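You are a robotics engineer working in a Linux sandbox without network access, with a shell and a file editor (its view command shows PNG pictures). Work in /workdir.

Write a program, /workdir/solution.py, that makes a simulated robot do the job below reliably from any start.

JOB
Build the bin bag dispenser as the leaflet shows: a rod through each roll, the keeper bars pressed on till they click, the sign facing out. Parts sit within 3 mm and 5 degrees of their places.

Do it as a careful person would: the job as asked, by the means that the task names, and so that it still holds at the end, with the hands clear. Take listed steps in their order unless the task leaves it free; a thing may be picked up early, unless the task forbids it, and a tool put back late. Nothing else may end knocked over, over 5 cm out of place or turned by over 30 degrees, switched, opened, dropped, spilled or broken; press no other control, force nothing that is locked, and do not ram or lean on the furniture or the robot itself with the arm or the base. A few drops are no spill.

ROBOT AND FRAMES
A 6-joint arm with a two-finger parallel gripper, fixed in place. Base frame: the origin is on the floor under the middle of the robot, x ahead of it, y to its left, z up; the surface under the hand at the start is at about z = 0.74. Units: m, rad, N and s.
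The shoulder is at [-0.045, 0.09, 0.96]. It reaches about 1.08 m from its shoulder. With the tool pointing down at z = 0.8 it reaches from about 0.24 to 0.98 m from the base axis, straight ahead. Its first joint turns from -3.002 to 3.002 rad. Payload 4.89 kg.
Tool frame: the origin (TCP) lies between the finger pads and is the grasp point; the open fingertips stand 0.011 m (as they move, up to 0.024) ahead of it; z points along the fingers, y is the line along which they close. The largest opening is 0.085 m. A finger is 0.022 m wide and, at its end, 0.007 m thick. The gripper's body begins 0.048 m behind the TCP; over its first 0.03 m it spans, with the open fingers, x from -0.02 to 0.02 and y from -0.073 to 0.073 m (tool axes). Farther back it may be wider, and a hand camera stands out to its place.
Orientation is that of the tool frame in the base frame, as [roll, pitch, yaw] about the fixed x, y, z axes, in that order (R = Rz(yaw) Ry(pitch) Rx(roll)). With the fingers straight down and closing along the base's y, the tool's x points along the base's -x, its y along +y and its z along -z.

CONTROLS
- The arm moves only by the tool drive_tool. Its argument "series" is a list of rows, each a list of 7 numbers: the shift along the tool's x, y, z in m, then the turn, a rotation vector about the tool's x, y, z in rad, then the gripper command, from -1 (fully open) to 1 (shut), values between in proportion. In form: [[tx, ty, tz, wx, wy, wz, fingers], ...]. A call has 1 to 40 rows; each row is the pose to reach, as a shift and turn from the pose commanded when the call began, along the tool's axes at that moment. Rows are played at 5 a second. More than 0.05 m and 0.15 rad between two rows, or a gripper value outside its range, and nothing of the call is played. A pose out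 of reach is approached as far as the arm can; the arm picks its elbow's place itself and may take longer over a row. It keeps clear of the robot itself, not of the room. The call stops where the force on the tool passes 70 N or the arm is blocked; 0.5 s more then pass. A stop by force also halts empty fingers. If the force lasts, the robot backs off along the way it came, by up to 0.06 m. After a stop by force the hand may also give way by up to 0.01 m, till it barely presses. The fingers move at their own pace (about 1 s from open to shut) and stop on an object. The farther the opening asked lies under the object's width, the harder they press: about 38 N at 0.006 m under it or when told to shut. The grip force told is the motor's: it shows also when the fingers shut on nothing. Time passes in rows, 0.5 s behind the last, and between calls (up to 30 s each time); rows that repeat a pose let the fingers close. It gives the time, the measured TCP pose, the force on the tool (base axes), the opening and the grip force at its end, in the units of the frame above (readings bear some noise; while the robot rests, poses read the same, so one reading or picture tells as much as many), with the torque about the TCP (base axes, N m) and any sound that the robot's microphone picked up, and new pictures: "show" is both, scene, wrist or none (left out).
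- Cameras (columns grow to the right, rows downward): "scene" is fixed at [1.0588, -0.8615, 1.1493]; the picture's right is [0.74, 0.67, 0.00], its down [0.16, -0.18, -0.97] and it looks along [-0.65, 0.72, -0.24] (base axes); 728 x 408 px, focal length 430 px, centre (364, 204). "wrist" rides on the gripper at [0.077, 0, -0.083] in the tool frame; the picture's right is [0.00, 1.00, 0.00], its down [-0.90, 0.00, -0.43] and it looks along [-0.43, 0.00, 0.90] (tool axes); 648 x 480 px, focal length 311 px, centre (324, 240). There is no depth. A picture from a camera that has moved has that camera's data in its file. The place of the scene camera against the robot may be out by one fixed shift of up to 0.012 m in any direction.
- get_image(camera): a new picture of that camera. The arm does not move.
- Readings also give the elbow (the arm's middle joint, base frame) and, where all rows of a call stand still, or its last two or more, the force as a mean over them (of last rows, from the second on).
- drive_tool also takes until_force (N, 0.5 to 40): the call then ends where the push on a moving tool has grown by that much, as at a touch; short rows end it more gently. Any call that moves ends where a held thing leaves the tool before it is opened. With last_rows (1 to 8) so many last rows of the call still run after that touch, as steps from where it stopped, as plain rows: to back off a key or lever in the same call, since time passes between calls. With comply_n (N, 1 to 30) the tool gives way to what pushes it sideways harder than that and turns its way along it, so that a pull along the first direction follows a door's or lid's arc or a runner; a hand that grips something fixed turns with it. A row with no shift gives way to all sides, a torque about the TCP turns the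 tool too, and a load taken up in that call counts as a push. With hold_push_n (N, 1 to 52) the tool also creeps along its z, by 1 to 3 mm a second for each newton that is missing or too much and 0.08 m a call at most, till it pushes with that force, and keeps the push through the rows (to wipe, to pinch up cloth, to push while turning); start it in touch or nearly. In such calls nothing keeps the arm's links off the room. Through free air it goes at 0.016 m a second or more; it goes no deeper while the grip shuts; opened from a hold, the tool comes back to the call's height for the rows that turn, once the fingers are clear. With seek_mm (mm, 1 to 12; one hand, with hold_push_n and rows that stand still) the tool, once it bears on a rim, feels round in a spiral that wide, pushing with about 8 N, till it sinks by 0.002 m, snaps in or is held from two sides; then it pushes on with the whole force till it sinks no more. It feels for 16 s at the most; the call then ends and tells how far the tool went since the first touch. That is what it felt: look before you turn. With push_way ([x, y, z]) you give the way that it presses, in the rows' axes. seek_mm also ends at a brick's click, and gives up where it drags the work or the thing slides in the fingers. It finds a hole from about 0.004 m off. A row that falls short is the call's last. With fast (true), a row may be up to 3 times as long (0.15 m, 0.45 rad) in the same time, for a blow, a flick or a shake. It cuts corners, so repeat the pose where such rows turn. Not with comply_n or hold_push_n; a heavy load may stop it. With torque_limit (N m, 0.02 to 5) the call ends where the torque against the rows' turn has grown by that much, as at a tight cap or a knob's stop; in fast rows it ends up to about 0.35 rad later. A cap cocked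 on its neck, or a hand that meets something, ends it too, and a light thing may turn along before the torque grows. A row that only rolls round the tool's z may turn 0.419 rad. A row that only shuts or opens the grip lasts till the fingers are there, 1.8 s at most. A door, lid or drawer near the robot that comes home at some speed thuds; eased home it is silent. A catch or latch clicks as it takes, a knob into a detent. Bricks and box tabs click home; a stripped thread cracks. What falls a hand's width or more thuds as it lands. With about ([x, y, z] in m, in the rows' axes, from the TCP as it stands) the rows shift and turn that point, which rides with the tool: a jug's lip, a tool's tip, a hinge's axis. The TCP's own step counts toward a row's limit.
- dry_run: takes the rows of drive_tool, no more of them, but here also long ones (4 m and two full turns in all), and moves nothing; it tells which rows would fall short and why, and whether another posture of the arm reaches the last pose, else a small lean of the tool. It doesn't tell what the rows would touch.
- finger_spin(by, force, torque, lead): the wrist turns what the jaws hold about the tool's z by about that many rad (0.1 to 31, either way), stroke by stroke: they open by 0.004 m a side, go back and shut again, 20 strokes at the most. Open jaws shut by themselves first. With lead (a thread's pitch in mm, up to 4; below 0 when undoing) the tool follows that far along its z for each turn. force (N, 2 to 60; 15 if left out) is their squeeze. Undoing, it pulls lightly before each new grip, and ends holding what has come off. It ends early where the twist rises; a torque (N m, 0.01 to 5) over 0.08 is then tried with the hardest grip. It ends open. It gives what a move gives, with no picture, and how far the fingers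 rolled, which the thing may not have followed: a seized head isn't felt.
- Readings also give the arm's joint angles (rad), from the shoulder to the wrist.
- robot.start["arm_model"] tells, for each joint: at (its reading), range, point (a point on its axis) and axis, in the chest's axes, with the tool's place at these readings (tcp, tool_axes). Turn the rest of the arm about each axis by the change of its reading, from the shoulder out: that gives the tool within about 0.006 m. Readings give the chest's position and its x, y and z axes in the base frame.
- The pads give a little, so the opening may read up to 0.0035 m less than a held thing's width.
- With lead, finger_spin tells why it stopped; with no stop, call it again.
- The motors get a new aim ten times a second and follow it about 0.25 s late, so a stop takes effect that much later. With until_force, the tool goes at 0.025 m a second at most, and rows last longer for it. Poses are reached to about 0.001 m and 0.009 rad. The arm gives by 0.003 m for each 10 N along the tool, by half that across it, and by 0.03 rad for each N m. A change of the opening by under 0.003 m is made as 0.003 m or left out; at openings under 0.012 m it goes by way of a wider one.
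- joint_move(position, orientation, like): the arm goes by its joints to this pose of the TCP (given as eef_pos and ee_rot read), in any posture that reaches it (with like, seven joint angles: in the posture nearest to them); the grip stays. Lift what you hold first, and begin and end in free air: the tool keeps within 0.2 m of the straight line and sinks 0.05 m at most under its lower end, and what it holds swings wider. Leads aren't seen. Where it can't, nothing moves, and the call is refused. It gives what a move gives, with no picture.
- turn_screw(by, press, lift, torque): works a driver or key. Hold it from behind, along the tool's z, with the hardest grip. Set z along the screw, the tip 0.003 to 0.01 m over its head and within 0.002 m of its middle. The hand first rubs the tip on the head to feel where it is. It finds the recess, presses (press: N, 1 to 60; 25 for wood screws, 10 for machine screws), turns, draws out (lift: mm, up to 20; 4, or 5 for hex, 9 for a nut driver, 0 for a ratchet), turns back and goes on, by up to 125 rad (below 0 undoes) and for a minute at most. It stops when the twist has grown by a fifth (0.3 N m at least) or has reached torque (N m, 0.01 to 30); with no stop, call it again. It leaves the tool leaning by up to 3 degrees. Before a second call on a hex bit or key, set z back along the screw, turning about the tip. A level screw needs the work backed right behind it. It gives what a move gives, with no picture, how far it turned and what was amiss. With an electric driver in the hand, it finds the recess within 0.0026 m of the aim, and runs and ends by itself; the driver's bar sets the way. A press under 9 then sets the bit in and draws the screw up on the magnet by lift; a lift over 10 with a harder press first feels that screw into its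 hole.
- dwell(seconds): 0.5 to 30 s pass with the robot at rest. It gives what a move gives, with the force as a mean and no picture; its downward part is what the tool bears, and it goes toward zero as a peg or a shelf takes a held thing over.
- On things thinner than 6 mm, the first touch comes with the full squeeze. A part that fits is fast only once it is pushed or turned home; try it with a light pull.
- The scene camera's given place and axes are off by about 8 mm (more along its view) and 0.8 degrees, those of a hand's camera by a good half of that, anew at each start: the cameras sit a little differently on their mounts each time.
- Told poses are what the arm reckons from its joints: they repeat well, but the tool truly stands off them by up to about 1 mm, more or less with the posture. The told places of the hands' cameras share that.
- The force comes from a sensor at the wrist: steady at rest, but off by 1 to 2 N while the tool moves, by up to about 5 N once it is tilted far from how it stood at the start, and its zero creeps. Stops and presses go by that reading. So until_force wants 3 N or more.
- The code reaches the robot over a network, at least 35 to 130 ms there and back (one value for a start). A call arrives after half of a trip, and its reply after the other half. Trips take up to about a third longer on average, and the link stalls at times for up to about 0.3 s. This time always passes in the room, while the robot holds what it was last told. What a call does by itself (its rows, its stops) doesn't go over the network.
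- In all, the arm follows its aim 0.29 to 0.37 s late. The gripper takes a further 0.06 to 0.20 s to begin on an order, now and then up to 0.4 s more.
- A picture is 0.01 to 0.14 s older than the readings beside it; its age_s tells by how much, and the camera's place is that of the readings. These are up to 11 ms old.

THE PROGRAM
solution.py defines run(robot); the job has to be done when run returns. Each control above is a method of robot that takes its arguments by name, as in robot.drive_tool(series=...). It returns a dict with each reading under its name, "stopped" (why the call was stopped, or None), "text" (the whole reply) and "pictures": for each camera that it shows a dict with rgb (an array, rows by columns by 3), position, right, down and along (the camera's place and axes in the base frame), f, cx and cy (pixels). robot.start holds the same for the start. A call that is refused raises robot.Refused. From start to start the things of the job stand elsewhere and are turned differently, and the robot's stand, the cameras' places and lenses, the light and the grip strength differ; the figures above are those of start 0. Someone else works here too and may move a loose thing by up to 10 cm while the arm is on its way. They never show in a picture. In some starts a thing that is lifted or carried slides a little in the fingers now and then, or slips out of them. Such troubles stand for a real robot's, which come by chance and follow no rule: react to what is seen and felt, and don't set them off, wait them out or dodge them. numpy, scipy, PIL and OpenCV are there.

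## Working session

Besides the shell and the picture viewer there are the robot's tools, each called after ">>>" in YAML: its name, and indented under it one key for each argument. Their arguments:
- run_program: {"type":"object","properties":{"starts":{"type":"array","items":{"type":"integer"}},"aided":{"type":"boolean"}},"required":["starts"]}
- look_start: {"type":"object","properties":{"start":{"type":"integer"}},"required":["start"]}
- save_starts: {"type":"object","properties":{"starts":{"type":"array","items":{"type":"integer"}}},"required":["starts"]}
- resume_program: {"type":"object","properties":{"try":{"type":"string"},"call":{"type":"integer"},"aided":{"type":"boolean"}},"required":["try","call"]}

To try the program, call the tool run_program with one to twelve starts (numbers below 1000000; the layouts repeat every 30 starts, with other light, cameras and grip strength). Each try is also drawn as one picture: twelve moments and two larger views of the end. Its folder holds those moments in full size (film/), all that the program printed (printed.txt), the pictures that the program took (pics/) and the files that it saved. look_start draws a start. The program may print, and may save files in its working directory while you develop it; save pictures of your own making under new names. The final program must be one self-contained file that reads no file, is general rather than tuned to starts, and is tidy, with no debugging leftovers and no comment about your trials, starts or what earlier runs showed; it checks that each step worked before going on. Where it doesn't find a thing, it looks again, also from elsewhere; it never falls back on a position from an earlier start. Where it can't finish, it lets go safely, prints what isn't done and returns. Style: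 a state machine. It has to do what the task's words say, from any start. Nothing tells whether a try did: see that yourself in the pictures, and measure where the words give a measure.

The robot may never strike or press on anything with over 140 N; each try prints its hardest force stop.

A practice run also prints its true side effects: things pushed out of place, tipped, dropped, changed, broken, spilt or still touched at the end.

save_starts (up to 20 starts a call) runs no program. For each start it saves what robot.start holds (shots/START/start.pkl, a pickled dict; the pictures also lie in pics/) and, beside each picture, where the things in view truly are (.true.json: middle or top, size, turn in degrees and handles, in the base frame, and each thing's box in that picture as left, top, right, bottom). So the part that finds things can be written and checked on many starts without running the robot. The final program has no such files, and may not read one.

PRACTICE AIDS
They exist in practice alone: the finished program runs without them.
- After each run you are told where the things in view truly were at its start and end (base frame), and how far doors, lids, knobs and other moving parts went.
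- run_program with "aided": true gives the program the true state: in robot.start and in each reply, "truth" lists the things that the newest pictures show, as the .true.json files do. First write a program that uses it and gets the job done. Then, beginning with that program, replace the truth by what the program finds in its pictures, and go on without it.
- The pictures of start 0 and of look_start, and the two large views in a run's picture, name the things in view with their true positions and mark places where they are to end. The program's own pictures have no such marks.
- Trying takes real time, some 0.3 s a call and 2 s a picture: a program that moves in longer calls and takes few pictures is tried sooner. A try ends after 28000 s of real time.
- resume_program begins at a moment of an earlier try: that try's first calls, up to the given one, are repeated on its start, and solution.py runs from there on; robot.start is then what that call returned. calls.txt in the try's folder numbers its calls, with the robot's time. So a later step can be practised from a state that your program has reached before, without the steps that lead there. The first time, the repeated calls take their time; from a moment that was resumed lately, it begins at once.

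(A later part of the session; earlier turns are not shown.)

```bash
cd /workdir && wc -l src/*.py && ls | head -50 && dev/lg 44 | tail -80
```

```text
   113 src/a_geom.py
   325 src/b_shapes.py
   621 src/c_vision.py
   171 src/d_arm.py
   285 src/e_bench.py
   185 src/f_pilot.py
   334 src/g_worker.py
   755 src/h_job.py
  2789 total
__pycache__
dev
pics
runs
shots
solution.py
src
start0
v
    .381 t=894.2 16r 4 [0.5231, 0.1344, 0.8074] F[0.5, -0.2, -0.8] o=0.004 TOUCH 15
  fallen#392 sign True plate rack [0.522 0.133 0.764] [ 0.01 -0.    1.  ] err [0.1, 0.8, 0.4] tilt 0
== SIGN 392 t 918.9 cpu 152
  seen#394 plate rack True 100/100/97 err [1.9, -0.6, 0.4] tilt 0
  seen#394 sign True 100/85/97 err [0.2, -0.2, 0.4] tilt 0
  blue 0.46
  one#396 plate rack True [0.51, 1.0, 0.96] err [2.5, 0.5, 0.4] tilt 0
    .398 t=937.7 8r 7 [0.5222, 0.1331, 0.794] F[-0.4, -0.1, -1.3] o=0.0196
!! the sign sits askew in the fingers
    .403 t=943.8 3r  [0.5209, 0.135, 0.8832] F[0.7, 0.3, -2.3] o=0.0 STOP stopped in row 3: the held thing left the tool; the commande
!! the part has slipped out of the fingers
  seen#414 plate rack True 94/95/91 err [0.3, 0.2, 0.4] tilt 0
  fallen#414 sign True heap [0.546 0.183 0.763] [ 1.   -0.01  0.01] err [1.3, 0.7, -0.2] tilt 90
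== SIGN 414 t 967.6 cpu 160
  grip sign [0.014 0.067 0.018] [-0.35 -0.45 -0.82] cpu 161
  one#416 sign True [1.0, 0.97, 1.0] err [1.3, 0.9, 0.5] tilt 90
    .418 t=982.6 8r 7 [0.5858, 0.2371, 0.7764] F[0.4, 0.0, -1.5] o=0.0488
  load#422 sign 88/89/100 [-47.2, 0.0, 49.3] pitch -34.6 slope -0.0 err [1.6, 1.2, 0.3] tilt 90
  load#424 sign 58/100/99 [-47.1, 0.0, 49.5] pitch -34.6 slope 89.8 err [0.8, 0.7, 0.2] tilt 90
  one#424 plate rack False [0.88, 0.0, 0.95] err [0.3, 0.2, 0.4] tilt 0
  seen#426 plate rack True 100/100/96 err [0.8, 0.7, 0.4] tilt 0
  load#428 sign 66/100/99 [-47.1, 0.0, 49.5] pitch -34.6 slope 89.7 err [0.4, 0.7, -0.6] tilt 91
  one#428 plate rack False [1.0, 0.0, 0.97] err [0.8, 0.7, 0.4] tilt 0
  load#430 sign 83/100/97 [-47.2, 0.0, 49.3] pitch -34.5 slope 89.7 err [0.9, 1.3, -0.5] tilt 91
  one#430 plate rack False [0.38, 0.0, 0.97] err [0.8, 0.7, 0.4] tilt 0
    .432 t=1006.6 12r 5 [0.4799, 0.1962, 0.889] F[3.0, 2.2, 2.2] o=0.0359 TOUCH 9
  load#433 sign 94/100/92 [-47.2, 0.0, 49.3] pitch -34.6 slope 89.7 err [0.6, 0.9, -0.6] tilt 91
== SIGN 436 t 1011.1 cpu 163
  seen#440 sign True 90/100/99 err [-2.4, 1.3, 0.0] tilt 90
  blue 0.24
  grip sign [-0.014  0.049  0.018] [ 0.38 -0.53 -0.76] cpu 167
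  one#442 sign True [1.0, 0.91, 0.96] err [-2.2, 1.3, -0.6] tilt 90
    .444 t=1031.5 8r 7 [0.4823, 0.1972, 0.8716] F[0.2, 2.0, -4.0] o=0.0488
  load#448 sign 65/100/96 [-32.4, 0.0, 39.2] pitch -34.7 slope 75.3 err [-1.4, 0.9, -0.8] tilt 90
  load#450 sign 68/100/98 [-32.3, 0.0, 39.3] pitch -34.8 slope 89.8 err [-0.9, 1.2, -0.4] tilt 89
  one#450 plate rack False [1.0, 0.0, 0.98] err [0.8, 0.7, 0.4] tilt 0
  seen#452 plate rack True 100/100/96 err [0.4, 0.3, 0.4] tilt 0
    .453 t=1044.0 17r  [0.5123, 0.1978, 0.9925] F[0.7, -0.3, -2.6] o=0.0 heard:thud STOP stopped in row 6: the held thing left the tool; the commande
!! the part has slipped out of the fingers
  seen#462 plate rack True 91/87/80 err [0.4, 0.2, 0.4] tilt 0
  fallen#462 sign True heap [0.56  0.168 0.753] [-0.08  0.01  1.  ] err [-11.9, -0.3, -5.1] tilt 120
== SIGN 462 t 1065.4 cpu 176
  seen#466 sign False 80/15/63 err [-2.3, -1.4, -10.8] tilt 120
  seen#466 sign True 47/30/80 err [-12.4, -0.0, -6.2] tilt 120
  blue -0.07
  blue 0.07
  seen#470 sign True 90/42/96 err [13.7, -1.2, -8.7] tilt 120
  blue -0.25
  blue 0.25
  grip sign [-0.    -0.047 -0.013] [-0.32 -0.3  -0.9 ] cpu 179
  one#472 sign False [0.12, 0.33, 1.0] err [13.7, 1.2, 8.7] tilt 120
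  seen#476 sign True 62/68/98 err [14.7, -0.1, 9.2] tilt 120
  one#478 sign True [0.53, 0.67, 1.0] err [14.0, 0.7, 9.2] tilt 120
    .480 t=1118.9 8r 7 [0.5985, 0.193, 0.7794] F[0.5, -0.5, -1.0] o=0.0167
!! the fingers did not shut on the sign
  seen#492 plate rack True 94/92/82 err [0.3, 0.2, 0.4] tilt 0
  fallen#492 sign True heap [0.558 0.172 0.75 ] [-0.38  0.01  0.92] err [9.8, -0.8, -3.7] tilt 120
== SIGN 492 t 1144.2 cpu 185
  seen#496 sign True 88/56/94 err [11.1, -1.3, -4.5] tilt 120
  blue -0.22
  blue 0.22
  grip sign [-0.    -0.05  -0.018] [-0.63 -0.1  -0.77] cpu 186
  one#498 sign True [0.6, 0.56, 0.99] err [10.4, -1.4, 4.7] tilt 120
    .500 t=1163.0 8r 7 [0.6077, 0.1922, 0.7816] F[2.0, 0.1, -0.2] o=0.0167
!! the fingers did not shut on the sign
  fallen#512 sign True heap [0.557 0.174 0.753] [-0.4   0.02 -0.92] err [6.8, 0.4, 1.0] tilt 120
== SIGN 512 t 1189.2 cpu 190
  grip sign [-0.    -0.05  -0.013] [-0.67 -0.05 -0.74] cpu 191
  one#514 sign True [0.58, 0.33, 0.99] err [9.6, -0.3, -0.2] tilt 120
    .516 t=1201.5 8r 7 [0.6075, 0.1913, 0.7798] F[2.3, -0.4, 0.3] o=0.0177
!! the fingers did not shut on the sign
  fallen#528 sign True heap [0.559 0.173 0.749] [-0.42 -0.   -0.91] err [10.2, -0.2, 3.9] tilt 120
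== SIGN 528 t 1227.6 cpu 196
  grip sign [-0.    -0.05  -0.018] [-0.66 -0.04 -0.75] cpu 197
  one#530 sign True [0.62, 0.67, 1.0] err [9.5, 1.7, 4.2] tilt 120
    .532 t=1239.5 8r 7 [0.6064, 0.1891, 0.7813] F[1.7, -0.2, 0.4] o=0.0177
!! the fingers did not shut on the sign
  fallen#544 sign True heap [0.558 0.174 0.751] [-0.5  -0.   -0.87] err [8.1, 0.1, 2.8] tilt 120
== SIGN 544 t 1265.7 cpu 202
VERDICT 11 side 0.1, side 1.3, rod 258.9(-256.3), black 370.0(-252.3), rod 221.7(-217.9), green 420.9(-388.4), rod 186.4(-180.3), blue 428.0(-372.9), colour 277.1, keeper
```

```bash
cd /workdir && cat src/h_job.py
```

```text
# ---------------------------------------------------------------- the job

class State(Enum):
    SURVEY = "find the parts"
    PLATE = "stand a side plate in its channel"
    LAY = "lay a roll in the rack"
    THREAD = "thread a rod into the roll"
    CENTRE = "push the rod through the roll"
    HANG = "hang the roll in its notches"
    TRIM = "centre the hung roll and its rod"
    KEEPER = "press a keeper bar on"
    SIGN = "stand the sign in its slot"
    CLEAR = "bring a part into the open"
    TIP = "tip a keeper bar onto its groove"
    UPEND = "stand a fallen part on its end"
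    SHELVE = "put the sign back in the rack"
    INSPECT = "check the dispenser"
    RECOVER = "get clear and look again"
    END = "end"


class Job(Worker):
    """The state machine. Each state does one step, checks it, and returns the state that follows."""

    ATTEMPTS = 12
    NUDGES = (0, 0), (0, 0), (0.0018, 0), (-0.0018, 0), (0, 0.0018), (0, -0.0018)

    def __init__(self, robot):
        super().__init__(robot)
        self.done = self.bench.done
        self.surveyed = False
        self.setback = None      # the latest one
        self.kept = None         # a part that has stayed in the hand through one setback

    def run(self):
        handlers = {State.SURVEY: self.survey, State.PLATE: self.fit_plate, State.LAY: self.lay_roll,
                    State.THREAD: self.thread_rod, State.CENTRE: self.centre_rod, State.HANG: self.hang_roll,
                    State.TRIM: self.trim_roll, State.KEEPER: self.press_keeper, State.SIGN: self.fit_sign,
                    State.CLEAR: self.bring_clear, State.TIP: self.tip_keeper, State.UPEND: self.upend,
                    State.SHELVE: self.shelve, State.INSPECT: self.inspect, State.RECOVER: self.recover}
        visits, state = Counter(), self.next_state()
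        while state is not State.END:
            step = state, len(self.done)
            visits[step] += 1
            if visits[step] > self.ATTEMPTS * (2 if state is State.RECOVER else 1):
                break
            try:
                state = handlers[state]()
            except (Setback, ArithmeticError, ValueError, cv2.error) as setback:
                print(f"Setback while trying to {state.value}: {setback}.")
                self.setback = setback
                state = State.CLEAR if isinstance(setback, HemmedIn) else State.RECOVER
        self.finish()

    def next_state(self):
        """The leaflet's first step that is not done."""
        bench = self.bench
        if not self.surveyed:
            return State.SURVEY
        if self.first_open(bench.plates):
            return State.PLATE
        if roll := self.first_open(bench.rolls):
            rod = self.rod_in(roll)
            if rod and roll.carrier is bench.base:
                return State.TRIM
            if rod and abs(rod.local.p[1]) < 0.002 and not rod.tumbled:
                return State.HANG
            if roll.carrier is not bench.rack or abs(roll.local.p[1]) > 0.045 and not self.pilot.load:
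                return State.LAY
            return State.CENTRE if rod else State.THREAD
        if self.first_open(bench.keepers):
            return State.KEEPER
        return State.INSPECT if bench.sign in self.done else State.SIGN

    def first_open(self, parts):
        return next((part for part in parts if part not in self.done), None)

    def rod_in(self, roll):
        return next((rod for rod in self.bench.rods if rod.carrier is roll and not rod.lost), None)

    # ------------------------------------------------------------ survey

    def survey(self):
        bench, pilot = self.bench, self.pilot
        for azimuths, middle, reach in ((FAN, FAN_MIDDLE, FAN_REACH), (WIDE_FAN, (0.15, 0.0), 1.0)):
            shots = self.scan(azimuths)
            pilot.camera.learn_grey([picture for picture, _ in shots])
            bench.front = front_edge(self.views(shots))
            if bench.find(self.views(shots), bench.base, middle, reach, slack=3.0):
                self.calibrate(shots)
                views = self.views(shots)
                for thing in bench.parts:
                    if thing.lost or thing is bench.base:
                        bench.find(views, thing, middle, reach)
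                bench.calibrate(views, WIDE[1:], View.of_fingers(shots, pilot.camera))
            if not any(thing.lost for thing in bench.parts if thing is not bench.leaflet):
                self.surveyed = True
                return self.next_state()
        raise Setback("not seen: " + ", ".join(thing.name for thing in bench.parts if thing.lost))

    def calibrate(self, shots):
        """Adds pictures of the base from several sides, and finds from them how the camera sits on its mount."""
        bench, pilot, found = self.bench, self.pilot, self.bench.base.pose
        centre = bench.base.centre
        sides = (1.5, 0.40, 0.0), (0.0, 0.38, 0.25), (-1.5, 0.40, -0.25), (-2.5, 0.42, -0.1)
        poses = [pilot.aimed_at(centre, distance, heading_of(centre) + swing, lean) for swing, distance, lean in sides]
        shots += self.shots_from([pose.at_height(max(pose.p[2], TABLE_Z + 0.3)) for pose in poses])
        views = self.views(shots)
        for fingers in (View.of_fingers(shots, pilot.camera), None):
            bench.calibrate(views, (20, 14, 11) + WIDE, fingers)
            if sum(bench.borne_out([view], bench.base) for view in views[-4:]) >= 3:
                pilot.camera.mask_margin = 3
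                return
            pilot.camera.error, bench.base.pose = Pose(), found
        raise Setback("the pictures of the base do not agree")

    # ------------------------------------------------------------ side plates, keeper bars and the sign

    def free_channels(self):
        taken = [np.sign(plate.local.p[0]) for plate in self.bench.plates if plate in self.done]
        return [side * CHANNEL_X for side in BOTH_WAYS if side not in taken]

    def bare_plate(self):
        bench = self.bench
        return next(p for p in bench.plates if not any(k.carrier is p for k in bench.keepers if k in self.done))

    def places(self, part):
        """The (cost, pose) pairs of where a flat part may end."""
        base = self.bench.base.pose
        if part is self.bench.sign:
            return [(0, base @ flat(0, SIGN_SLOT_Y, FLOOR, math.pi / 2))]
        if part in self.bench.plates:
            poses = [base @ flat(x, 0, FLOOR) for x in self.free_channels()]
        else:
            plate = self.bare_plate().pose
            poses = [Pose(plate @ (0, 0, PLATE_H - KEEPER_SKIRT), upright(plate).R)]
        return [(0, turned_round(pose, way)) for pose, way in product(poses, BOTH_WAYS)]

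    def edge_grip(self, part, places):
        """The least trouble with which a flat part goes from its upper edge to one of the places, and that grip."""
        aside, depth = {"side plate": (0.036, 0.022), "keeper bar": (0.036, 0.0115), "sign": (0.0, 0.013)}[part.name]
        frame = part.plumb if part.upended else part.pose       # the fingers tip a part that leans in its slot upright
        top, grips = frame @ Pose((0, 0, part.shape.hi[2])), []
        wide = part.width + 0.016 + 2.3 * np.linalg.norm(frame @ part.shape.middle - part.centre)
        for way, lean, end in product(BOTH_WAYS, np.arange(-4, 5) * 0.15, (-1, 1)[:1 + bool(aside)]):
            pose = straddle(top, end * way * aside, depth - 0.008 * abs(lean), part.width, way, lean)
            cost = 3 * max(abs(lean), math.acos(np.clip(-pose.R[2, 2], -1, 1))) + 3 * (end > 0)
            grips.append((cost, Grip(pose, wide)))
        opening = part.width + 0.01
        return self.best_grip(part, grips, lambda in_hand: self.choose_place(in_hand, places, opening, [part])[0])

    def fetch_flat(self, part):
        """Takes a flat part by its upper edge; tells whether it can be had so."""
        if self.pilot.load:
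            return abs(part.local.R[1, 0]) > 0.9 and part.local.R[2, 2] < 0
        if part is self.bench.sign:
            if abs(part.pose.R[2, 0]) > 0.4:
                return False
            self.read_sign()
        elif part in self.bench.keepers and part.tumbled:
            self.read_keeper(part)
        else:
            self.locate(part)
        _, grip = self.edge_grip(part, self.places(part))
        if grip:
            self.take(part, grip)
        return grip is not None

    def insert(self, holder, places, entry, force):
        """Pushes the held part down into or onto its holder, which it enters by `entry`."""
        arm, part = self.arm, self.pilot.load
        opening, heights = self.spanned(part) + 0.01, (entry + 0.1, entry + 0.012)
        tight = part is self.bench.sign and holder is self.bench.base
        for across, along in self.NUDGES:
            place = self.bring(holder, places, opening, heights) @ part.local
            aim = place.moved(across * place.R[:, 0] + along * np.cross(UP, place.R[:, 0]))
            if not tight:
                arm.move(raised(aim @ part.local.inv(), entry + 0.004))
            if not tight or self.hook_in(aim, entry):
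                arm.sounds.clear()
                arm.feel(raised(aim @ part.local.inv(), -0.01 - 0.0003 * force), force, 0.0025)
                if self.clicked() or self.is_down(place, entry):
                    self.let_go(holder, opening, place)
                    return
            arm.move(raised(arm.aim, entry + 0.003), 0.008)
            heights = heights[-1:]
        raise Setback(f"the {part.name} does not go home")

    def hook_in(self, place, entry):
        """Dips a corner of the held sign into its slot, feels for the floor and the slot's end, and lowers the rest.

        Tells whether both were felt, and then takes from them how the sign sits in the fingers.
        """
        arm, sign = self.arm, self.bench.sign
        side = -math.copysign(1, sign.local.R[0, 1])
        corner = Pose((0, side * SIGN_HALF, 0))

        def dipped(inset, height, dip=0.12):
            offset = Pose((across, -side * inset, height), turn((-side * dip, 0, 0)))
            return place @ corner @ offset @ (sign.local @ corner).inv()

        def reached():
            return ((place @ corner).inv() @ arm.aim @ sign.local @ corner).p * (1, -side, 1)

        rim = entry
        for across in vec(0, 1, -1, 2, -2, 0) * 0.0008:
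            arm.move(dipped(0.008, entry + 0.012), 0.01)
            if arm.feel(dipped(0.008, -0.006), 4, 0.002):
                return False
            if (floor := reached()[2]) < rim - 0.005:
                break
            rim = max(rim, floor)
        else:
            return False
        arm.move(dipped(0.008, floor + 0.002), rest=0)
        if arm.feel(dipped(-0.008, floor + 0.002), 3.5, 0.0008):
            return False
        end = reached()[1] - 0.0006
        arm.feel(dipped(end, floor + 0.002, 0), 8, 0.0015)
        sign.local = dipped(end, floor, 0).inv() @ place
        return True

    def is_down(self, place, entry):
        """Tells whether the held part has sunk to its place, both by the hand's height and as it is seen."""
        part = self.pilot.load
        view = self.pilot.look()
        middle = (part.centre - place @ part.shape.middle)[2]
        self.measure_load(view)
        highest = (part.pose @ part.shape.corners - place @ part.shape.corners)[:, 2].max()
        return middle < 0.36 * entry and highest < 0.55 * entry

    def clicked(self):
        return any(word in sound for sound in self.arm.sounds for word in ("snap", "click"))

    def seated(self, part):
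        """Looks at a flat part on the base from the side, and tells whether all of it is in one of its places."""
        bench = self.bench
        face = self.near_face(part) if part in bench.plates else -part.pose.R[:, 0]
        view, before = self.locate(part, heading_of(-face), 0.3, face), part.local
        fit([view], bench.scene, [Freedom(part, SUNK, Pose(part.centre, part.pose.R))], WIDE)
        if part.local.p[2] < FLOOR - 0.001:
            part.local = before
        corners = part.pose @ part.shape.corners
        offs = [(np.abs(corners - place @ part.shape.corners).max(), place) for _, place in self.places(part)]
        off, place = min(offs, key=itemgetter(0))
        if off < 0.0035 and bench.borne_out([view], part):
            part.pose = place
            self.done.add(part)
        return part in self.done

    def fit_plate(self):
        base, plate = self.bench.base, self.first_open(self.bench.plates)
        if plate.carrier is not base or not self.seated(plate):
            if not self.fetch_flat(plate):
                return State.UPEND
            self.insert(base, lambda: self.places(plate), CHANNEL_TOP - FLOOR, 14)
        return self.next_state()

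    def press_keeper(self):
        keeper, plate = self.first_open(self.bench.keepers), self.bare_plate()
        if not self.pilot.load:
            self.locate(self.bench.base)
        if not self.fetch_flat(keeper):
            return State.TIP
        self.insert(plate, lambda: self.places(keeper), KEEPER_SKIRT, 30)
        for along in (0, 0.07, -0.07):
            if not self.clicked():
                self.push_down(keeper, along, 35)
        if not self.clicked():
            raise Setback("the keeper bar did not click")
        self.done.add(keeper)
        return self.next_state()

    def read_keeper(self, keeper):
        """Locates a keeper bar that has tumbled, and finds which way up it is.

        Its underside has the dark groove, its sides a faint seam, and its top is plain.
        """
        def line(pose, unseen):
            keeper.pose = pose
            lines = [view.groove(keeper, self.bench.scene) for view in views]
            return max((depth for depth in lines if depth is not None), default=unseen)

        across = upright(keeper.pose)
        views = [self.locate(keeper, across.yaw, 0.26, way * across.R[:, 0]) for way in BOTH_WAYS]
        poses = [keeper.flipped(0, quarter * math.pi / 2, 0) for quarter in range(4)]
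        merits = [line(pose, 0.15) - line(poses[k - 2], 0.0) + 0.015 * pose.R[2, 2] for k, pose in enumerate(poses)]
        keeper.pose = poses[np.argmax(merits)]

    def push_down(self, part, along, force):
        """Presses on the top of a part with the shut fingertips."""
        top = part.pose @ Pose((0, 0, part.shape.hi[2]))
        _, pose = cheapest([(0, straddle(top, along, 0, 0, way)) for way in BOTH_WAYS],
                           lambda pose: self.pilot.trouble([pose, raised(pose, 0.03)], 0, [part]))
        if pose is None:
            raise Setback(f"there is no room to press on the {part.name}")
        self.pilot.travel(self.above(pose, 0.03), 0.0)
        self.arm.move(raised(pose, 0.012))
        self.arm.feel(raised(pose, -0.006 - 0.0003 * force), force, 0.0025)
        self.withdraw()

    def fit_sign(self):
        base, sign = self.bench.base, self.bench.sign
        if sign.carrier is base and sign.tumbled:
            self.read_sign()
< truncated lines 308-455 >
... 0.4, -0.4), (0, 0.35, -0.35), (0,), (depth,)
            if roll.carrier is self.bench.astray:
                choices = ((0, 0.4, -0.4, 0.8, -0.8), (0, 0.35, -0.35, 0.7, -0.7, 1.0, -1.0),
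                           (0, 0.035, -0.035, 0.068, -0.068), (depth, 0.004, -0.002))
            return [(3 * abs(lean) + 3 * abs(tilt) + 30 * abs(along) + 300 * (depth - reach),
                     Grip(straddle(upright(roll.pose), along, reach, roll.width, way, lean, tilt), opening))
                    for way, lean, tilt, along, reach in product(BOTH_WAYS, *choices)]
        frame = Pose(roll.centre, STANDING.R)
        return [(3 * abs(lean - 0.72) + 0.3 * (way < 0) + 40 * (0.032 - below),
                 Grip(straddle(frame, below - ROLL_HALF, 0.014, roll.width, way, way * lean, tilt), opening))
                for way, lean, below, tilt in product(BOTH_WAYS, (0.6, 0.72, 0.85, 1.0), (0.032, 0.022),
                                                      np.radians(np.arange(0, 360, 10)))]

    @staticmethod
    def towards_hand(in_hand):
        """A round part's pose in the hand, turned about its own axis so that its z axis is on the hand's side."""
        return upright(in_hand, -UP)

    def fetch_roll(self, roll, places, openings, depth):
        """Takes a roll with a grip that suits the places; `openings` are those for taking it and for letting go."""
        @lru_cache(None)
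        def onward(key):
            in_hand = Pose(key[:3], np.reshape(key[3:], (3, 3)))
            return self.choose_place(in_hand, places(), openings[1], self.bench.group(roll))[0]

        def key_of(in_hand):
            pose = self.towards_hand(in_hand)
            return tuple(np.r_[pose.p, pose.R.ravel()].round(3) + 0.0)

        self.take(roll, self.choose_grip(roll, self.roll_grips(roll, openings[0], depth), lambda p: onward(key_of(p))))

    def lay_roll(self):
        bench, arm, roll = self.bench, self.arm, self.first_open(self.bench.rolls)

        def cradled(shift):
            return bench.rack.pose @ flat(-RACK_PITCH / 2, shift, CRADLE_Z)

        def places():
            return [(2 * abs(tilt) + costs[shift], turned_round(tilted(cradled(shift), tilt), way))
                    for way, tilt, shift in product(BOTH_WAYS, (0, 0.25, -0.25, 0.5, -0.5), costs)]

        costs = {shift: 30 * abs(shift) + min(self.choose_hold(roll, cradled(shift))[0], 20)
                 for shift in (0, 0.02, -0.02, 0.035, -0.035)}
        if not self.pilot.load:
            self.locate(roll, distance=0.4)
            self.fetch_roll(roll, places, (0.07, 0.062), 0.012)
        roll.local = self.towards_hand(roll.local)
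        goal = self.bring(bench.rack, places, 0.062, (0.14,))
        self.pilot.travel(self.above(goal, 0.035))
        arm.feel(raised(goal, -0.008), 4.5)
        self.pilot.track()
        lying = bench.rack.pose.inv() @ roll.pose
        self.let_go(bench.rack, 0.062, turned_round(cradled(lying.p[1]), lying.R[1, 1]))
        self.locate(roll)
        return self.next_state()

    @staticmethod
    def stroke_length(in_hand):
        """How far a rod that is held so goes into a roll before the fingers come near that."""
        return ROD_HALF + in_hand.p[0] / in_hand.R[0, 1] - 0.019

    def choose_stroke(self, lying, in_hand, ignore):
        """The side and tilt from which the held rod goes best into a roll that is lying at this pose.

        Returns the trouble and a frame in the roll's mouth whose y axis points into the bore.
        """
        def trouble(mouth):
            poses = [mouth @ Pose((0, depth - ROD_HALF, 0)) @ in_hand.inv()
                     for depth in np.linspace(-0.02, self.stroke_length(in_hand), 4)]
            return self.pilot.trouble(poses + [raised(poses[0], 0.04), raised(poses[-1], 0.03)], 0.02, ignore)

        mouths = []
        for way in BOTH_WAYS:
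            mouth = turned_round(upright(lying), way) @ Pose((0, -ROLL_HALF, 0))
            might_tip = abs((self.bench.rack.pose.inv() @ mouth.p)[1]) > 0.108
            risk = 5 * might_tip + self.bench.over_edge(mouth @ (0, -ROD_HALF, 0))
            mouths += [(risk + 1.5 * abs(tilt), tilted(mouth, tilt)) for tilt in np.radians(np.arange(-70, 71, 10))]
        return cheapest(mouths, trouble)

    def choose_hold(self, roll, lying):
        """The trouble of threading such a roll, and how far behind the rod's middle and at what lean to hold it then.

        The hand leans so that its camera sees the bore.
        """
        def trouble(hold):
            in_hand = straddle(Pose(), -hold[0], 0.008, 2 * ROD_R, 1, hold[1]).inv()
            return self.choose_stroke(lying, in_hand, self.bench.group(roll))[0]

        return cheapest([(60 * (0.036 - behind) + 5 * (0.52 - lean), (behind, lean))
                         for behind, lean in product((0.036, 0.021), (0.52, 0.44))], trouble)

    def fetch_rod(self, roll):
        bench = self.bench
        rods = [rod for rod in bench.rods if rod.known and not rod.threaded]
        rods.sort(key=lambda rod: rod.carrier is not bench.astray)
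        if not rods:
            raise Setback("there is no rod to be had")
        self.locate(bench.root(rods[0]))
        behind, lean = self.choose_hold(roll, roll.pose)[1] or (0.021, 0.44)

        def trouble(choice):
            rod, grip = choice
            return self.pilot.trouble([raised(grip.pose, height) for height in (0, 0.03, HOVER)], grip.opening, [rod])

        choices = [(2 * abs(tilt) + 250 * (0.01 - depth) + 6 * (depth < 0.004),
                    (rod, Grip(straddle(upright(rod.pose), -way * behind, depth, rod.width, way, lean, tilt), 0.022)))
                   for rod, way, depth, tilt in product(rods, BOTH_WAYS, (0.01, 0.008, 0.006, 0.004, 0.002),
                                                        (0, 0.12, -0.12, 0.35, -0.35, 0.6, -0.6))
                   if bench.root(rod) is bench.root(rods[0])]
        _, choice = cheapest(choices, trouble)
        first = [(cost, grip) for cost, (rod, grip) in choices if rod is rods[0]]
        self.take(*choice or (rods[0], self.choose_grip(rods[0], first, lambda in_hand: 0)))

    def thread_rod(self):
        bench, arm, roll = self.bench, self.arm, self.first_open(self.bench.rolls)
        if not self.pilot.load:
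            self.fetch_rod(roll)
        rod = self.pilot.load
        rod.local = self.towards_hand(turned_round(rod.local, -rod.local.R[0, 1]))
        self.locate(roll)
        _, mouth = self.choose_stroke(roll.pose, rod.local, [roll, rod])
        if mouth is None:
            raise Setback("there is no room to thread the rod")

        def inside(depth):
            return mouth @ Pose((0, depth - ROD_HALF, 0)) @ rod.local.inv()

        self.pilot.travel(inside(-0.02))
        for depth in (-0.014, -0.008):
            arm.move(inside(depth))
            view = self.look()
            self.measure_load(view)
        if evidence([view], bench.scene, roll).colour < 0.4:
            raise Setback(f"the {roll.name} is not in front of the rod")
        arm.move(inside(-0.005))
        rod.berths[1:] = [(roll, roll.pose.inv() @ upright(Pose(roll.centre, mouth.R)) @ Pose((0, 0, -ROLL_SAG)))]
        for depth in (0.025, 0.06):
            if not arm.feel(inside(depth), 6) or self.pushed_along(roll, (depth - 0.004) * mouth.R[:, 1]):
                arm.move(inside(-0.02), 0.01)
                raise Setback("the rod missed the bore")
        depth = self.stroke_length(rod.local)
        goal = inside(depth)
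        arm.feel(goal, 8)
        rod.put_on(roll, upright(mouth).moved(arm.aim.p - goal.p) @ Pose((0, depth - ROD_HALF, -ROLL_SAG)))
        rod.tumbled = False
        arm.grip(0.022)
        self.withdraw()
        return self.next_state()

    def pushed_along(self, roll, shift):
        """Tells whether a new view shows the roll shifted by so much, rather than where it was."""
        pushed = self.pilot.look().favour(roll, self.bench.scene, roll.pose.moved(shift)) > 0.7
        roll.pose = roll.pose.moved(pushed * shift)
        return pushed

    def centre_rod(self):
        """Pushes the rod to the middle of its roll; from both ends if it is not known how far it sticks out."""
        roll = self.first_open(self.bench.rolls)
        rod = self.rod_in(roll)
        first, pushed = math.copysign(1, rod.local.p[1]), None
        self.locate(roll)
        for side in (first, -first)[:1 + rod.tumbled]:
            if self.push_rod(rod, upright(turned_round(roll.pose, side)) @ Pose((0, 0, -ROLL_SAG))):
                pushed = rod.pose
                self.locate(roll)
                rod.pose = pushed
            elif side * rod.local.p[1] > 0.012:
                raise Setback("there is no room to push the rod")
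        rod.tumbled = False
        return self.next_state() if pushed else State.HANG

    def push_rod(self, rod, centred):
        """Pushes a rod, with the edge of the shut fingers, till its end towards +y is no farther out than at this pose.

        Tells whether there was room for that.
        """
        arm, pilot = self.arm, self.pilot

        def touching(offset, way, tilt):
            return straddle(centred, ROD_HALF + FINGER_HALF + offset, 0.012, 0, way, 0, tilt)

        def trouble(stroke):
            start = touching(*stroke)
            return pilot.trouble([start, raised(start, 0.04), touching(0, *stroke[1:])], 0, [rod])

        out = max((centred.inv() @ rod.centre)[1], 0)
        margins = (0.06, 0.04, 0.025, 0.012) if rod.tumbled else (0.025, 0.012) if out > 0.005 else (0.012, 0.007)
        _, stroke = cheapest([(2 * abs(tilt) + (way < 0) - 100 * margin, (out + margin, way, tilt))
                              for margin, way, tilt in product(margins, BOTH_WAYS, (0, 0.3, -0.3, 0.6, -0.6))], trouble)
        if stroke is None:
            return False
        pilot.travel(self.above(touching(*stroke), 0.04), 0.0)
        if not arm.feel(touching(*stroke), 4):
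            rod.pose, rod.tumbled = centred @ Pose((0, stroke[0], 0)), True
            raise Setback("the rod sticks out farther than was thought")
        free = arm.feel(touching(0, *stroke[1:]), 8)
        rod.pose = centred @ Pose((0, (centred.inv() @ arm.pose.p)[1] - ROD_HALF - FINGER_HALF, 0))
        arm.move(arm.aim.moved(0.008 * centred.R[:, 1]), rest=0)
        self.withdraw()
        if not free:
            raise Setback("the rod does not slide")
        return True

    def hung(self, roll):
        """The pose of a roll that hangs in its place."""
        notch = NOTCH_PITCH * (1 - self.bench.rolls.index(roll))
        return self.bench.base.pose @ flat(0, notch, ROD_Z - ROLL_SAG, math.pi / 2)

    def hang_roll(self):
        bench, arm, roll = self.bench, self.arm, self.first_open(self.bench.rolls)
        rod = self.rod_in(roll)

        def places():
            return [(0, turned_round(self.hung(roll), way)) for way in BOTH_WAYS]

        if not self.pilot.load:
            self.locate(roll)
            self.fetch_roll(roll, places, (0.062, 0.058), 0.009)
        roll.local, rod.pose = self.towards_hand(roll.local), rod.pose
        clear = PLATE_H - NOTCH_FLOOR + 2 * ROLL_SAG
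        goal = self.bring(bench.base, places, 0.058, (clear + 0.1, clear + 0.04))
        arm.move(raised(goal, clear + 0.005))
        if not arm.feel(raised(goal, ROLL_SAG + 0.001), 5):
            raise Setback("the rod does not go into its notches")
        if arm.feel(raised(goal, -0.008), 4, 0.002):
            bench.lose(rod)
            raise Setback(f"there is no rod in the {roll.name}")
        place = goal @ roll.local
        self.let_go(bench.base, 0.058, place)
        rod.pose = place @ Pose((0, 0, ROLL_SAG))
        self.done.discard(rod)
        return self.next_state()

    def trim_roll(self):
        """Evens the ends of a hung rod, and slides its roll along it if that is not in the middle then."""
        bench, roll = self.bench, self.first_open(self.bench.rolls)
        rod = self.rod_in(roll)
        if rod not in self.done:
            self.locate(bench.base)
            for side in BOTH_WAYS:
                self.push_rod(rod, turned_round(self.hung(roll), side) @ Pose((0, 0, ROLL_SAG)))
            self.done.add(rod)
        facing = bench.base.pose.yaw + math.pi / 2
        self.locate(roll, facing if abs(wrap(facing - heading_of(roll.centre))) < 2 else facing + math.pi)
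        if abs(roll.local.p[0]) < 0.0014:
            self.done.add(roll)
        else:
            shift = -roll.local.p[0] * bench.base.pose.R[:, 0]
            self.grasp(roll, self.choose_grip(roll, self.roll_grips(roll, 0.06, 0.006), lambda in_hand: 0))
            lifted = raised(self.arm.aim, ROLL_SAG)
            self.arm.follow([lifted, lifted.moved(shift), lifted.moved(shift), self.arm.aim.moved(shift)])
            self.arm.grip(0.058)
            self.withdraw()
            roll.pose = roll.pose.moved(shift)
        rod.pose = self.hung(roll) @ Pose((0, 0, ROLL_SAG))
        return self.next_state()

    # ------------------------------------------------------------ checking, recovering and ending

    def inspect(self):
        bench = self.bench
        views = [self.locate(bench.base, bench.base.pose.yaw + swing) for swing in (math.pi / 2, 0)]
        for part in self.done - set(bench.rods):
            if evidence(views, bench.scene, part, slack=3.0).sides < 0.4:
                self.done.discard(part)
        return State.END

    def recover(self):
        """Draws the hand back, sets down a part that it cannot go on with, and looks for what is lost."""
        bench, arm, load = self.bench, self.arm, self.pilot.load
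        if load and not self.holds(load):
            self.pilot.track()
            bench.lose(load)
        if not self.pilot.load and arm.asked == 0:
            arm.grip(min(arm.opening + 0.01, Arm.FULL_OPENING))
        if arm.pose.p[2] < TABLE_Z + 0.18:
            self.withdraw()
        if self.pilot.load and (load is self.kept or not bench.confirm_held(self.pilot.look(), load)):
            self.put_back()
        self.kept = self.pilot.load
        for thing in bench.parts if self.surveyed else ():
            if thing.lost and thing is not bench.leaflet:
                self.seek(thing)
        return self.next_state()

    def finish(self):
        """Leaves the hand empty, open and high up, and says what is not done."""
        bench, pilot = self.bench, self.pilot
        try:
            if pilot.load and self.holds(pilot.load):
                self.put_back()
            pilot.travel(pilot.kinematics.drawn_in(self.arm.aim.at_height(TABLE_Z + 0.35)), Arm.FULL_OPENING)
        except Setback as setback:
            print(f"The hand is not clear: {setback}.")
        wanted = [*bench.plates, *bench.rolls, *bench.keepers, bench.sign]
        missing = [part.name for part in wanted if part not in self.done]
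        print("Not done: " + ", ".join(missing) + "." if missing else "The dispenser is built.")


def run(robot):
    Job(robot).run()
```

```bash
cd /workdir && sed -n 304,458p src/h_job.py
```

```text
    def fit_sign(self):
        base, sign = self.bench.base, self.bench.sign
        if sign.carrier is base and sign.tumbled:
            self.read_sign()
        if sign.carrier is not base or not self.seated(sign):
            if not self.fetch_flat(sign):
                return State.SHELVE if sign.on_end and not self.pilot.load else State.UPEND
            self.insert(base, lambda: self.places(sign), SIGN_SLOT_TOP - FLOOR, 12)
        return self.next_state()

    def read_sign(self):
        """Locates the sign and makes sure on which of its faces, and which way up, its print is."""
        sign = self.bench.sign
        for _ in range(2):
            view = self.locate(sign, heading_of(sign.pose.R[:, 0]), 0.3, -sign.pose.R[:, 0])
            for _ in range(2):
                if view.blue_field(sign, self.bench.scene) > 0.12:
                    sign.tumbled = False
                    return
                sign.pose = sign.flipped(math.pi, 0, 0)
            sign.pose = sign.flipped(0, 0, math.pi)
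        raise Setback("the print on the sign cannot be made out")

    # ------------------------------------------------------------ parts that have fallen over

    def bring_clear(self):
        """Carries or slides the part that was found hemmed in to where the fingers can get round it."""
        bench, part, trouble_at = self.bench, self.setback.part, self.setback.trouble
        if part.on_end or part.carrier not in (bench.table, bench.astray):
            return State.RECOVER
        if part not in bench.plates or not self.carry_clear(part, trouble_at):
            self.slide(part, *self.choose_slide(part, trouble_at))
        return State.RECOVER

    def carry_clear(self, plate, trouble_at):
        """Takes a lying side plate by a tooth, the fingertips in its notches, onto the base; tells whether it can."""
        up, opening = math.copysign(1, plate.pose.R[2, 0]), TOOTH + 0.005
        spots = [self.bench.base.pose @ flat(x, 0, FLOOR + plate.width / 2, yaw)
                 for x, yaw in product((0, 0.025, -0.025), (0, math.pi))]
        lying = [tilted(spot, -up * math.pi / 2) @ Pose(-plate.shape.middle) for spot in spots]
        places = [(trouble_at(pose), pose.moved(0.004 * UP)) for pose in lying]
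        teeth = [plate.pose @ Pose((up * plate.width / 2, y, NOTCH_FLOOR + 0.015), np.roll(EYE, 1, 0) * (up, 1, up))
                 for y in span(NOTCH_PITCH / 2)]
        grips = [(4 * abs(lean) + 500 * (0.007 - bite),
                  Grip(straddle(tooth, 0, bite - FINGER_HALF * math.sin(abs(lean)), TOOTH, way, lean), opening))
                 for tooth, way, lean, bite in product(teeth, BOTH_WAYS, (0, 0.2, -0.2), (0.007, 0.005))]
        trouble, grip = self.best_grip(plate, grips, lambda held: self.choose_place(held, places, opening, [plate])[0])
        if trouble < 40:
            self.take(plate, grip)
            self.set_down(places, opening)
        return trouble < 40

    def tip_keeper(self):
        """Takes a keeper bar by the rim that is uppermost, and sets it down on its groove or on an edge.

        From that edge it falls onto its groove or, if it lay upside down, onto its side.
        """
        keeper, opening = self.first_open(self.bench.keepers), KEEPER_H + 0.004
        tilts = [(cost, way * tilt) for (cost, tilt), way in product(((0, 0), (3, 0.59), (30, 2.18)), BOTH_WAYS)]
        places = self.free_places(keeper, keeper.centre, tilts)

        def onward(in_hand):
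            return self.choose_place(in_hand, places, opening, [keeper])[0]

        if not self.pilot.load:
            grips = []
            for quarter, way, lean in product(range(4), BOTH_WAYS, (0, 0.3, -0.3, 0.6, -0.6)):
                top = tilted(Pose(keeper.centre, keeper.pose.R), quarter * math.pi / 2) @ Pose((0, 0, KEEPER_H / 2))
                pose = straddle(top, -way * 0.01, 0.0045 - 0.006 * abs(lean), KEEPER_H, way, lean)
                grips.append((6 * abs(lean) + 10 * (1 - top.R[2, 2]), Grip(pose, KEEPER_H + 0.012)))
            self.take(keeper, self.choose_grip(keeper, grips, onward))
        self.set_down(places, opening)
        return State.RECOVER

    @staticmethod
    def end_grips(part):
        """Leaning grips towards an end of a flat part, across whichever of its faces the fingers can get at."""
        grips = []
        for quarter, way, lean, aside, bite in product(range(4), BOTH_WAYS, (0.6, 0.45, 0.3, -0.6), (0.036, 0.054),
                                                       (0.014, 0.009, 0.0052, 0.004, 0.0032)):
            frame = tilted(Pose(part.centre, part.pose.R), quarter * math.pi / 2)
            width, height = 2 * part.shape.half[[2, 0] if quarter % 2 else [0, 2]]
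            pose = straddle(frame @ Pose((0, 0, height / 2 - bite + 0.0115 * math.sin(abs(lean)))),
                            -np.sign(lean) * way * aside, 0, width, way, lean)
            cost = 2 * abs(lean - 0.55) + 20 * aside + 3 * (1 - frame.R[2, 2])
            cost += 1500 * max(0, 0.006 - bite) - 100 * bite
            grips.append((cost, Grip(pose, width + 0.013)))
        return grips

    def stands(self, part):
        """Where a flat part can stand on its end and then be taken by its upper edge.

        Returns the holder, how far the part enters it, and (cost, pose on the holder) pairs.
        """
        bench, before, stands = self.bench, part.local, []
        if part is bench.sign:
            holder, slots, floor, top, onward = bench.rack, (-RACK_PITCH, 0), RACK_FLOOR, RIB_TOP, self.shelves()
        else:
            holder, slots, floor, top, onward = bench.base, self.free_channels(), FLOOR, CHANNEL_TOP, self.places(part)
        for x, yaw, way in product(slots, (0, math.pi), BOTH_WAYS):
            stand = flat(x, 0, floor + part.shape.hi[1], yaw) @ Pose(R=turn((way * math.pi / 2, 0, 0)))
            stand, troubles = stand @ Pose(-part.shape.middle), []
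            part.pose = holder.pose @ stand
            for _ in range(1 + (part is bench.sign)):
                troubles.append(min(self.edge_grip(part, onward)[0], 30))
                part.pose = part.flipped(0, math.pi, 0)
            stands.append((sum(troubles), stand))
        part.local = before
        return holder, top - floor, stands

    def upend(self):
        """Stands a flat part on its end, where the fingers can change their grip for one on its upper edge."""
        bench = self.bench
        part = self.first_open(bench.flats)
        holder, entry, stands = self.stands(part)

        def places():
            return [(cost, holder.pose @ stand) for cost, stand in stands]

        def onward(in_hand):
            return self.choose_place(in_hand, places(), part.width_along(in_hand.R[1]) + 0.01, [part])[0]

        if not self.pilot.load:
            self.take(part, self.choose_grip(part, self.end_grips(part), onward))
        self.insert(holder, places, entry, 10 if part in bench.plates else 5)
        part.put_on(bench.astray)
        return self.next_state()

    def shelves(self):
        return [(0, turned_round(self.bench.rack.pose @ flat(x, 0, RACK_FLOOR), way))
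                for x, way in product((-RACK_PITCH, 0), BOTH_WAYS)]

    def shelve(self):
        """Turns the sign from its end onto its lower edge, as its slot has no room for a hand that leans."""
        bench, sign = self.bench, self.bench.sign
        _, grip = self.edge_grip(sign, self.shelves())
        if grip is None:
            return State.UPEND
        self.take(sign, grip)
        self.insert(bench.rack, self.shelves, RIB_TOP - RACK_FLOOR, 5)
        sign.put_on(bench.astray)
        return self.next_state()

    # ------------------------------------------------------------ rolls and rods

    def roll_grips(self, roll, opening, depth):
        """Slanting grips near the top of a standing roll, or grips from above on a lying one.

        A fallen roll may be hemmed in, so it may also be taken near an end or with the fingertips alone.
        """
        if not roll.on_end:
            choices = (0, 0.2, -0.2, 0.4, -0.4), (0, 0.35, -0.35), (0,), (depth,)
            if roll.carrier is self.bench.astray:
                choices = ((0, 0.4, -0.4, 0.8, -0.8), (0, 0.35, -0.35, 0.7, -0.7, 1.0, -1.0),
                           (0, 0.035, -0.035, 0.068, -0.068), (depth, 0.004, -0.002))
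```

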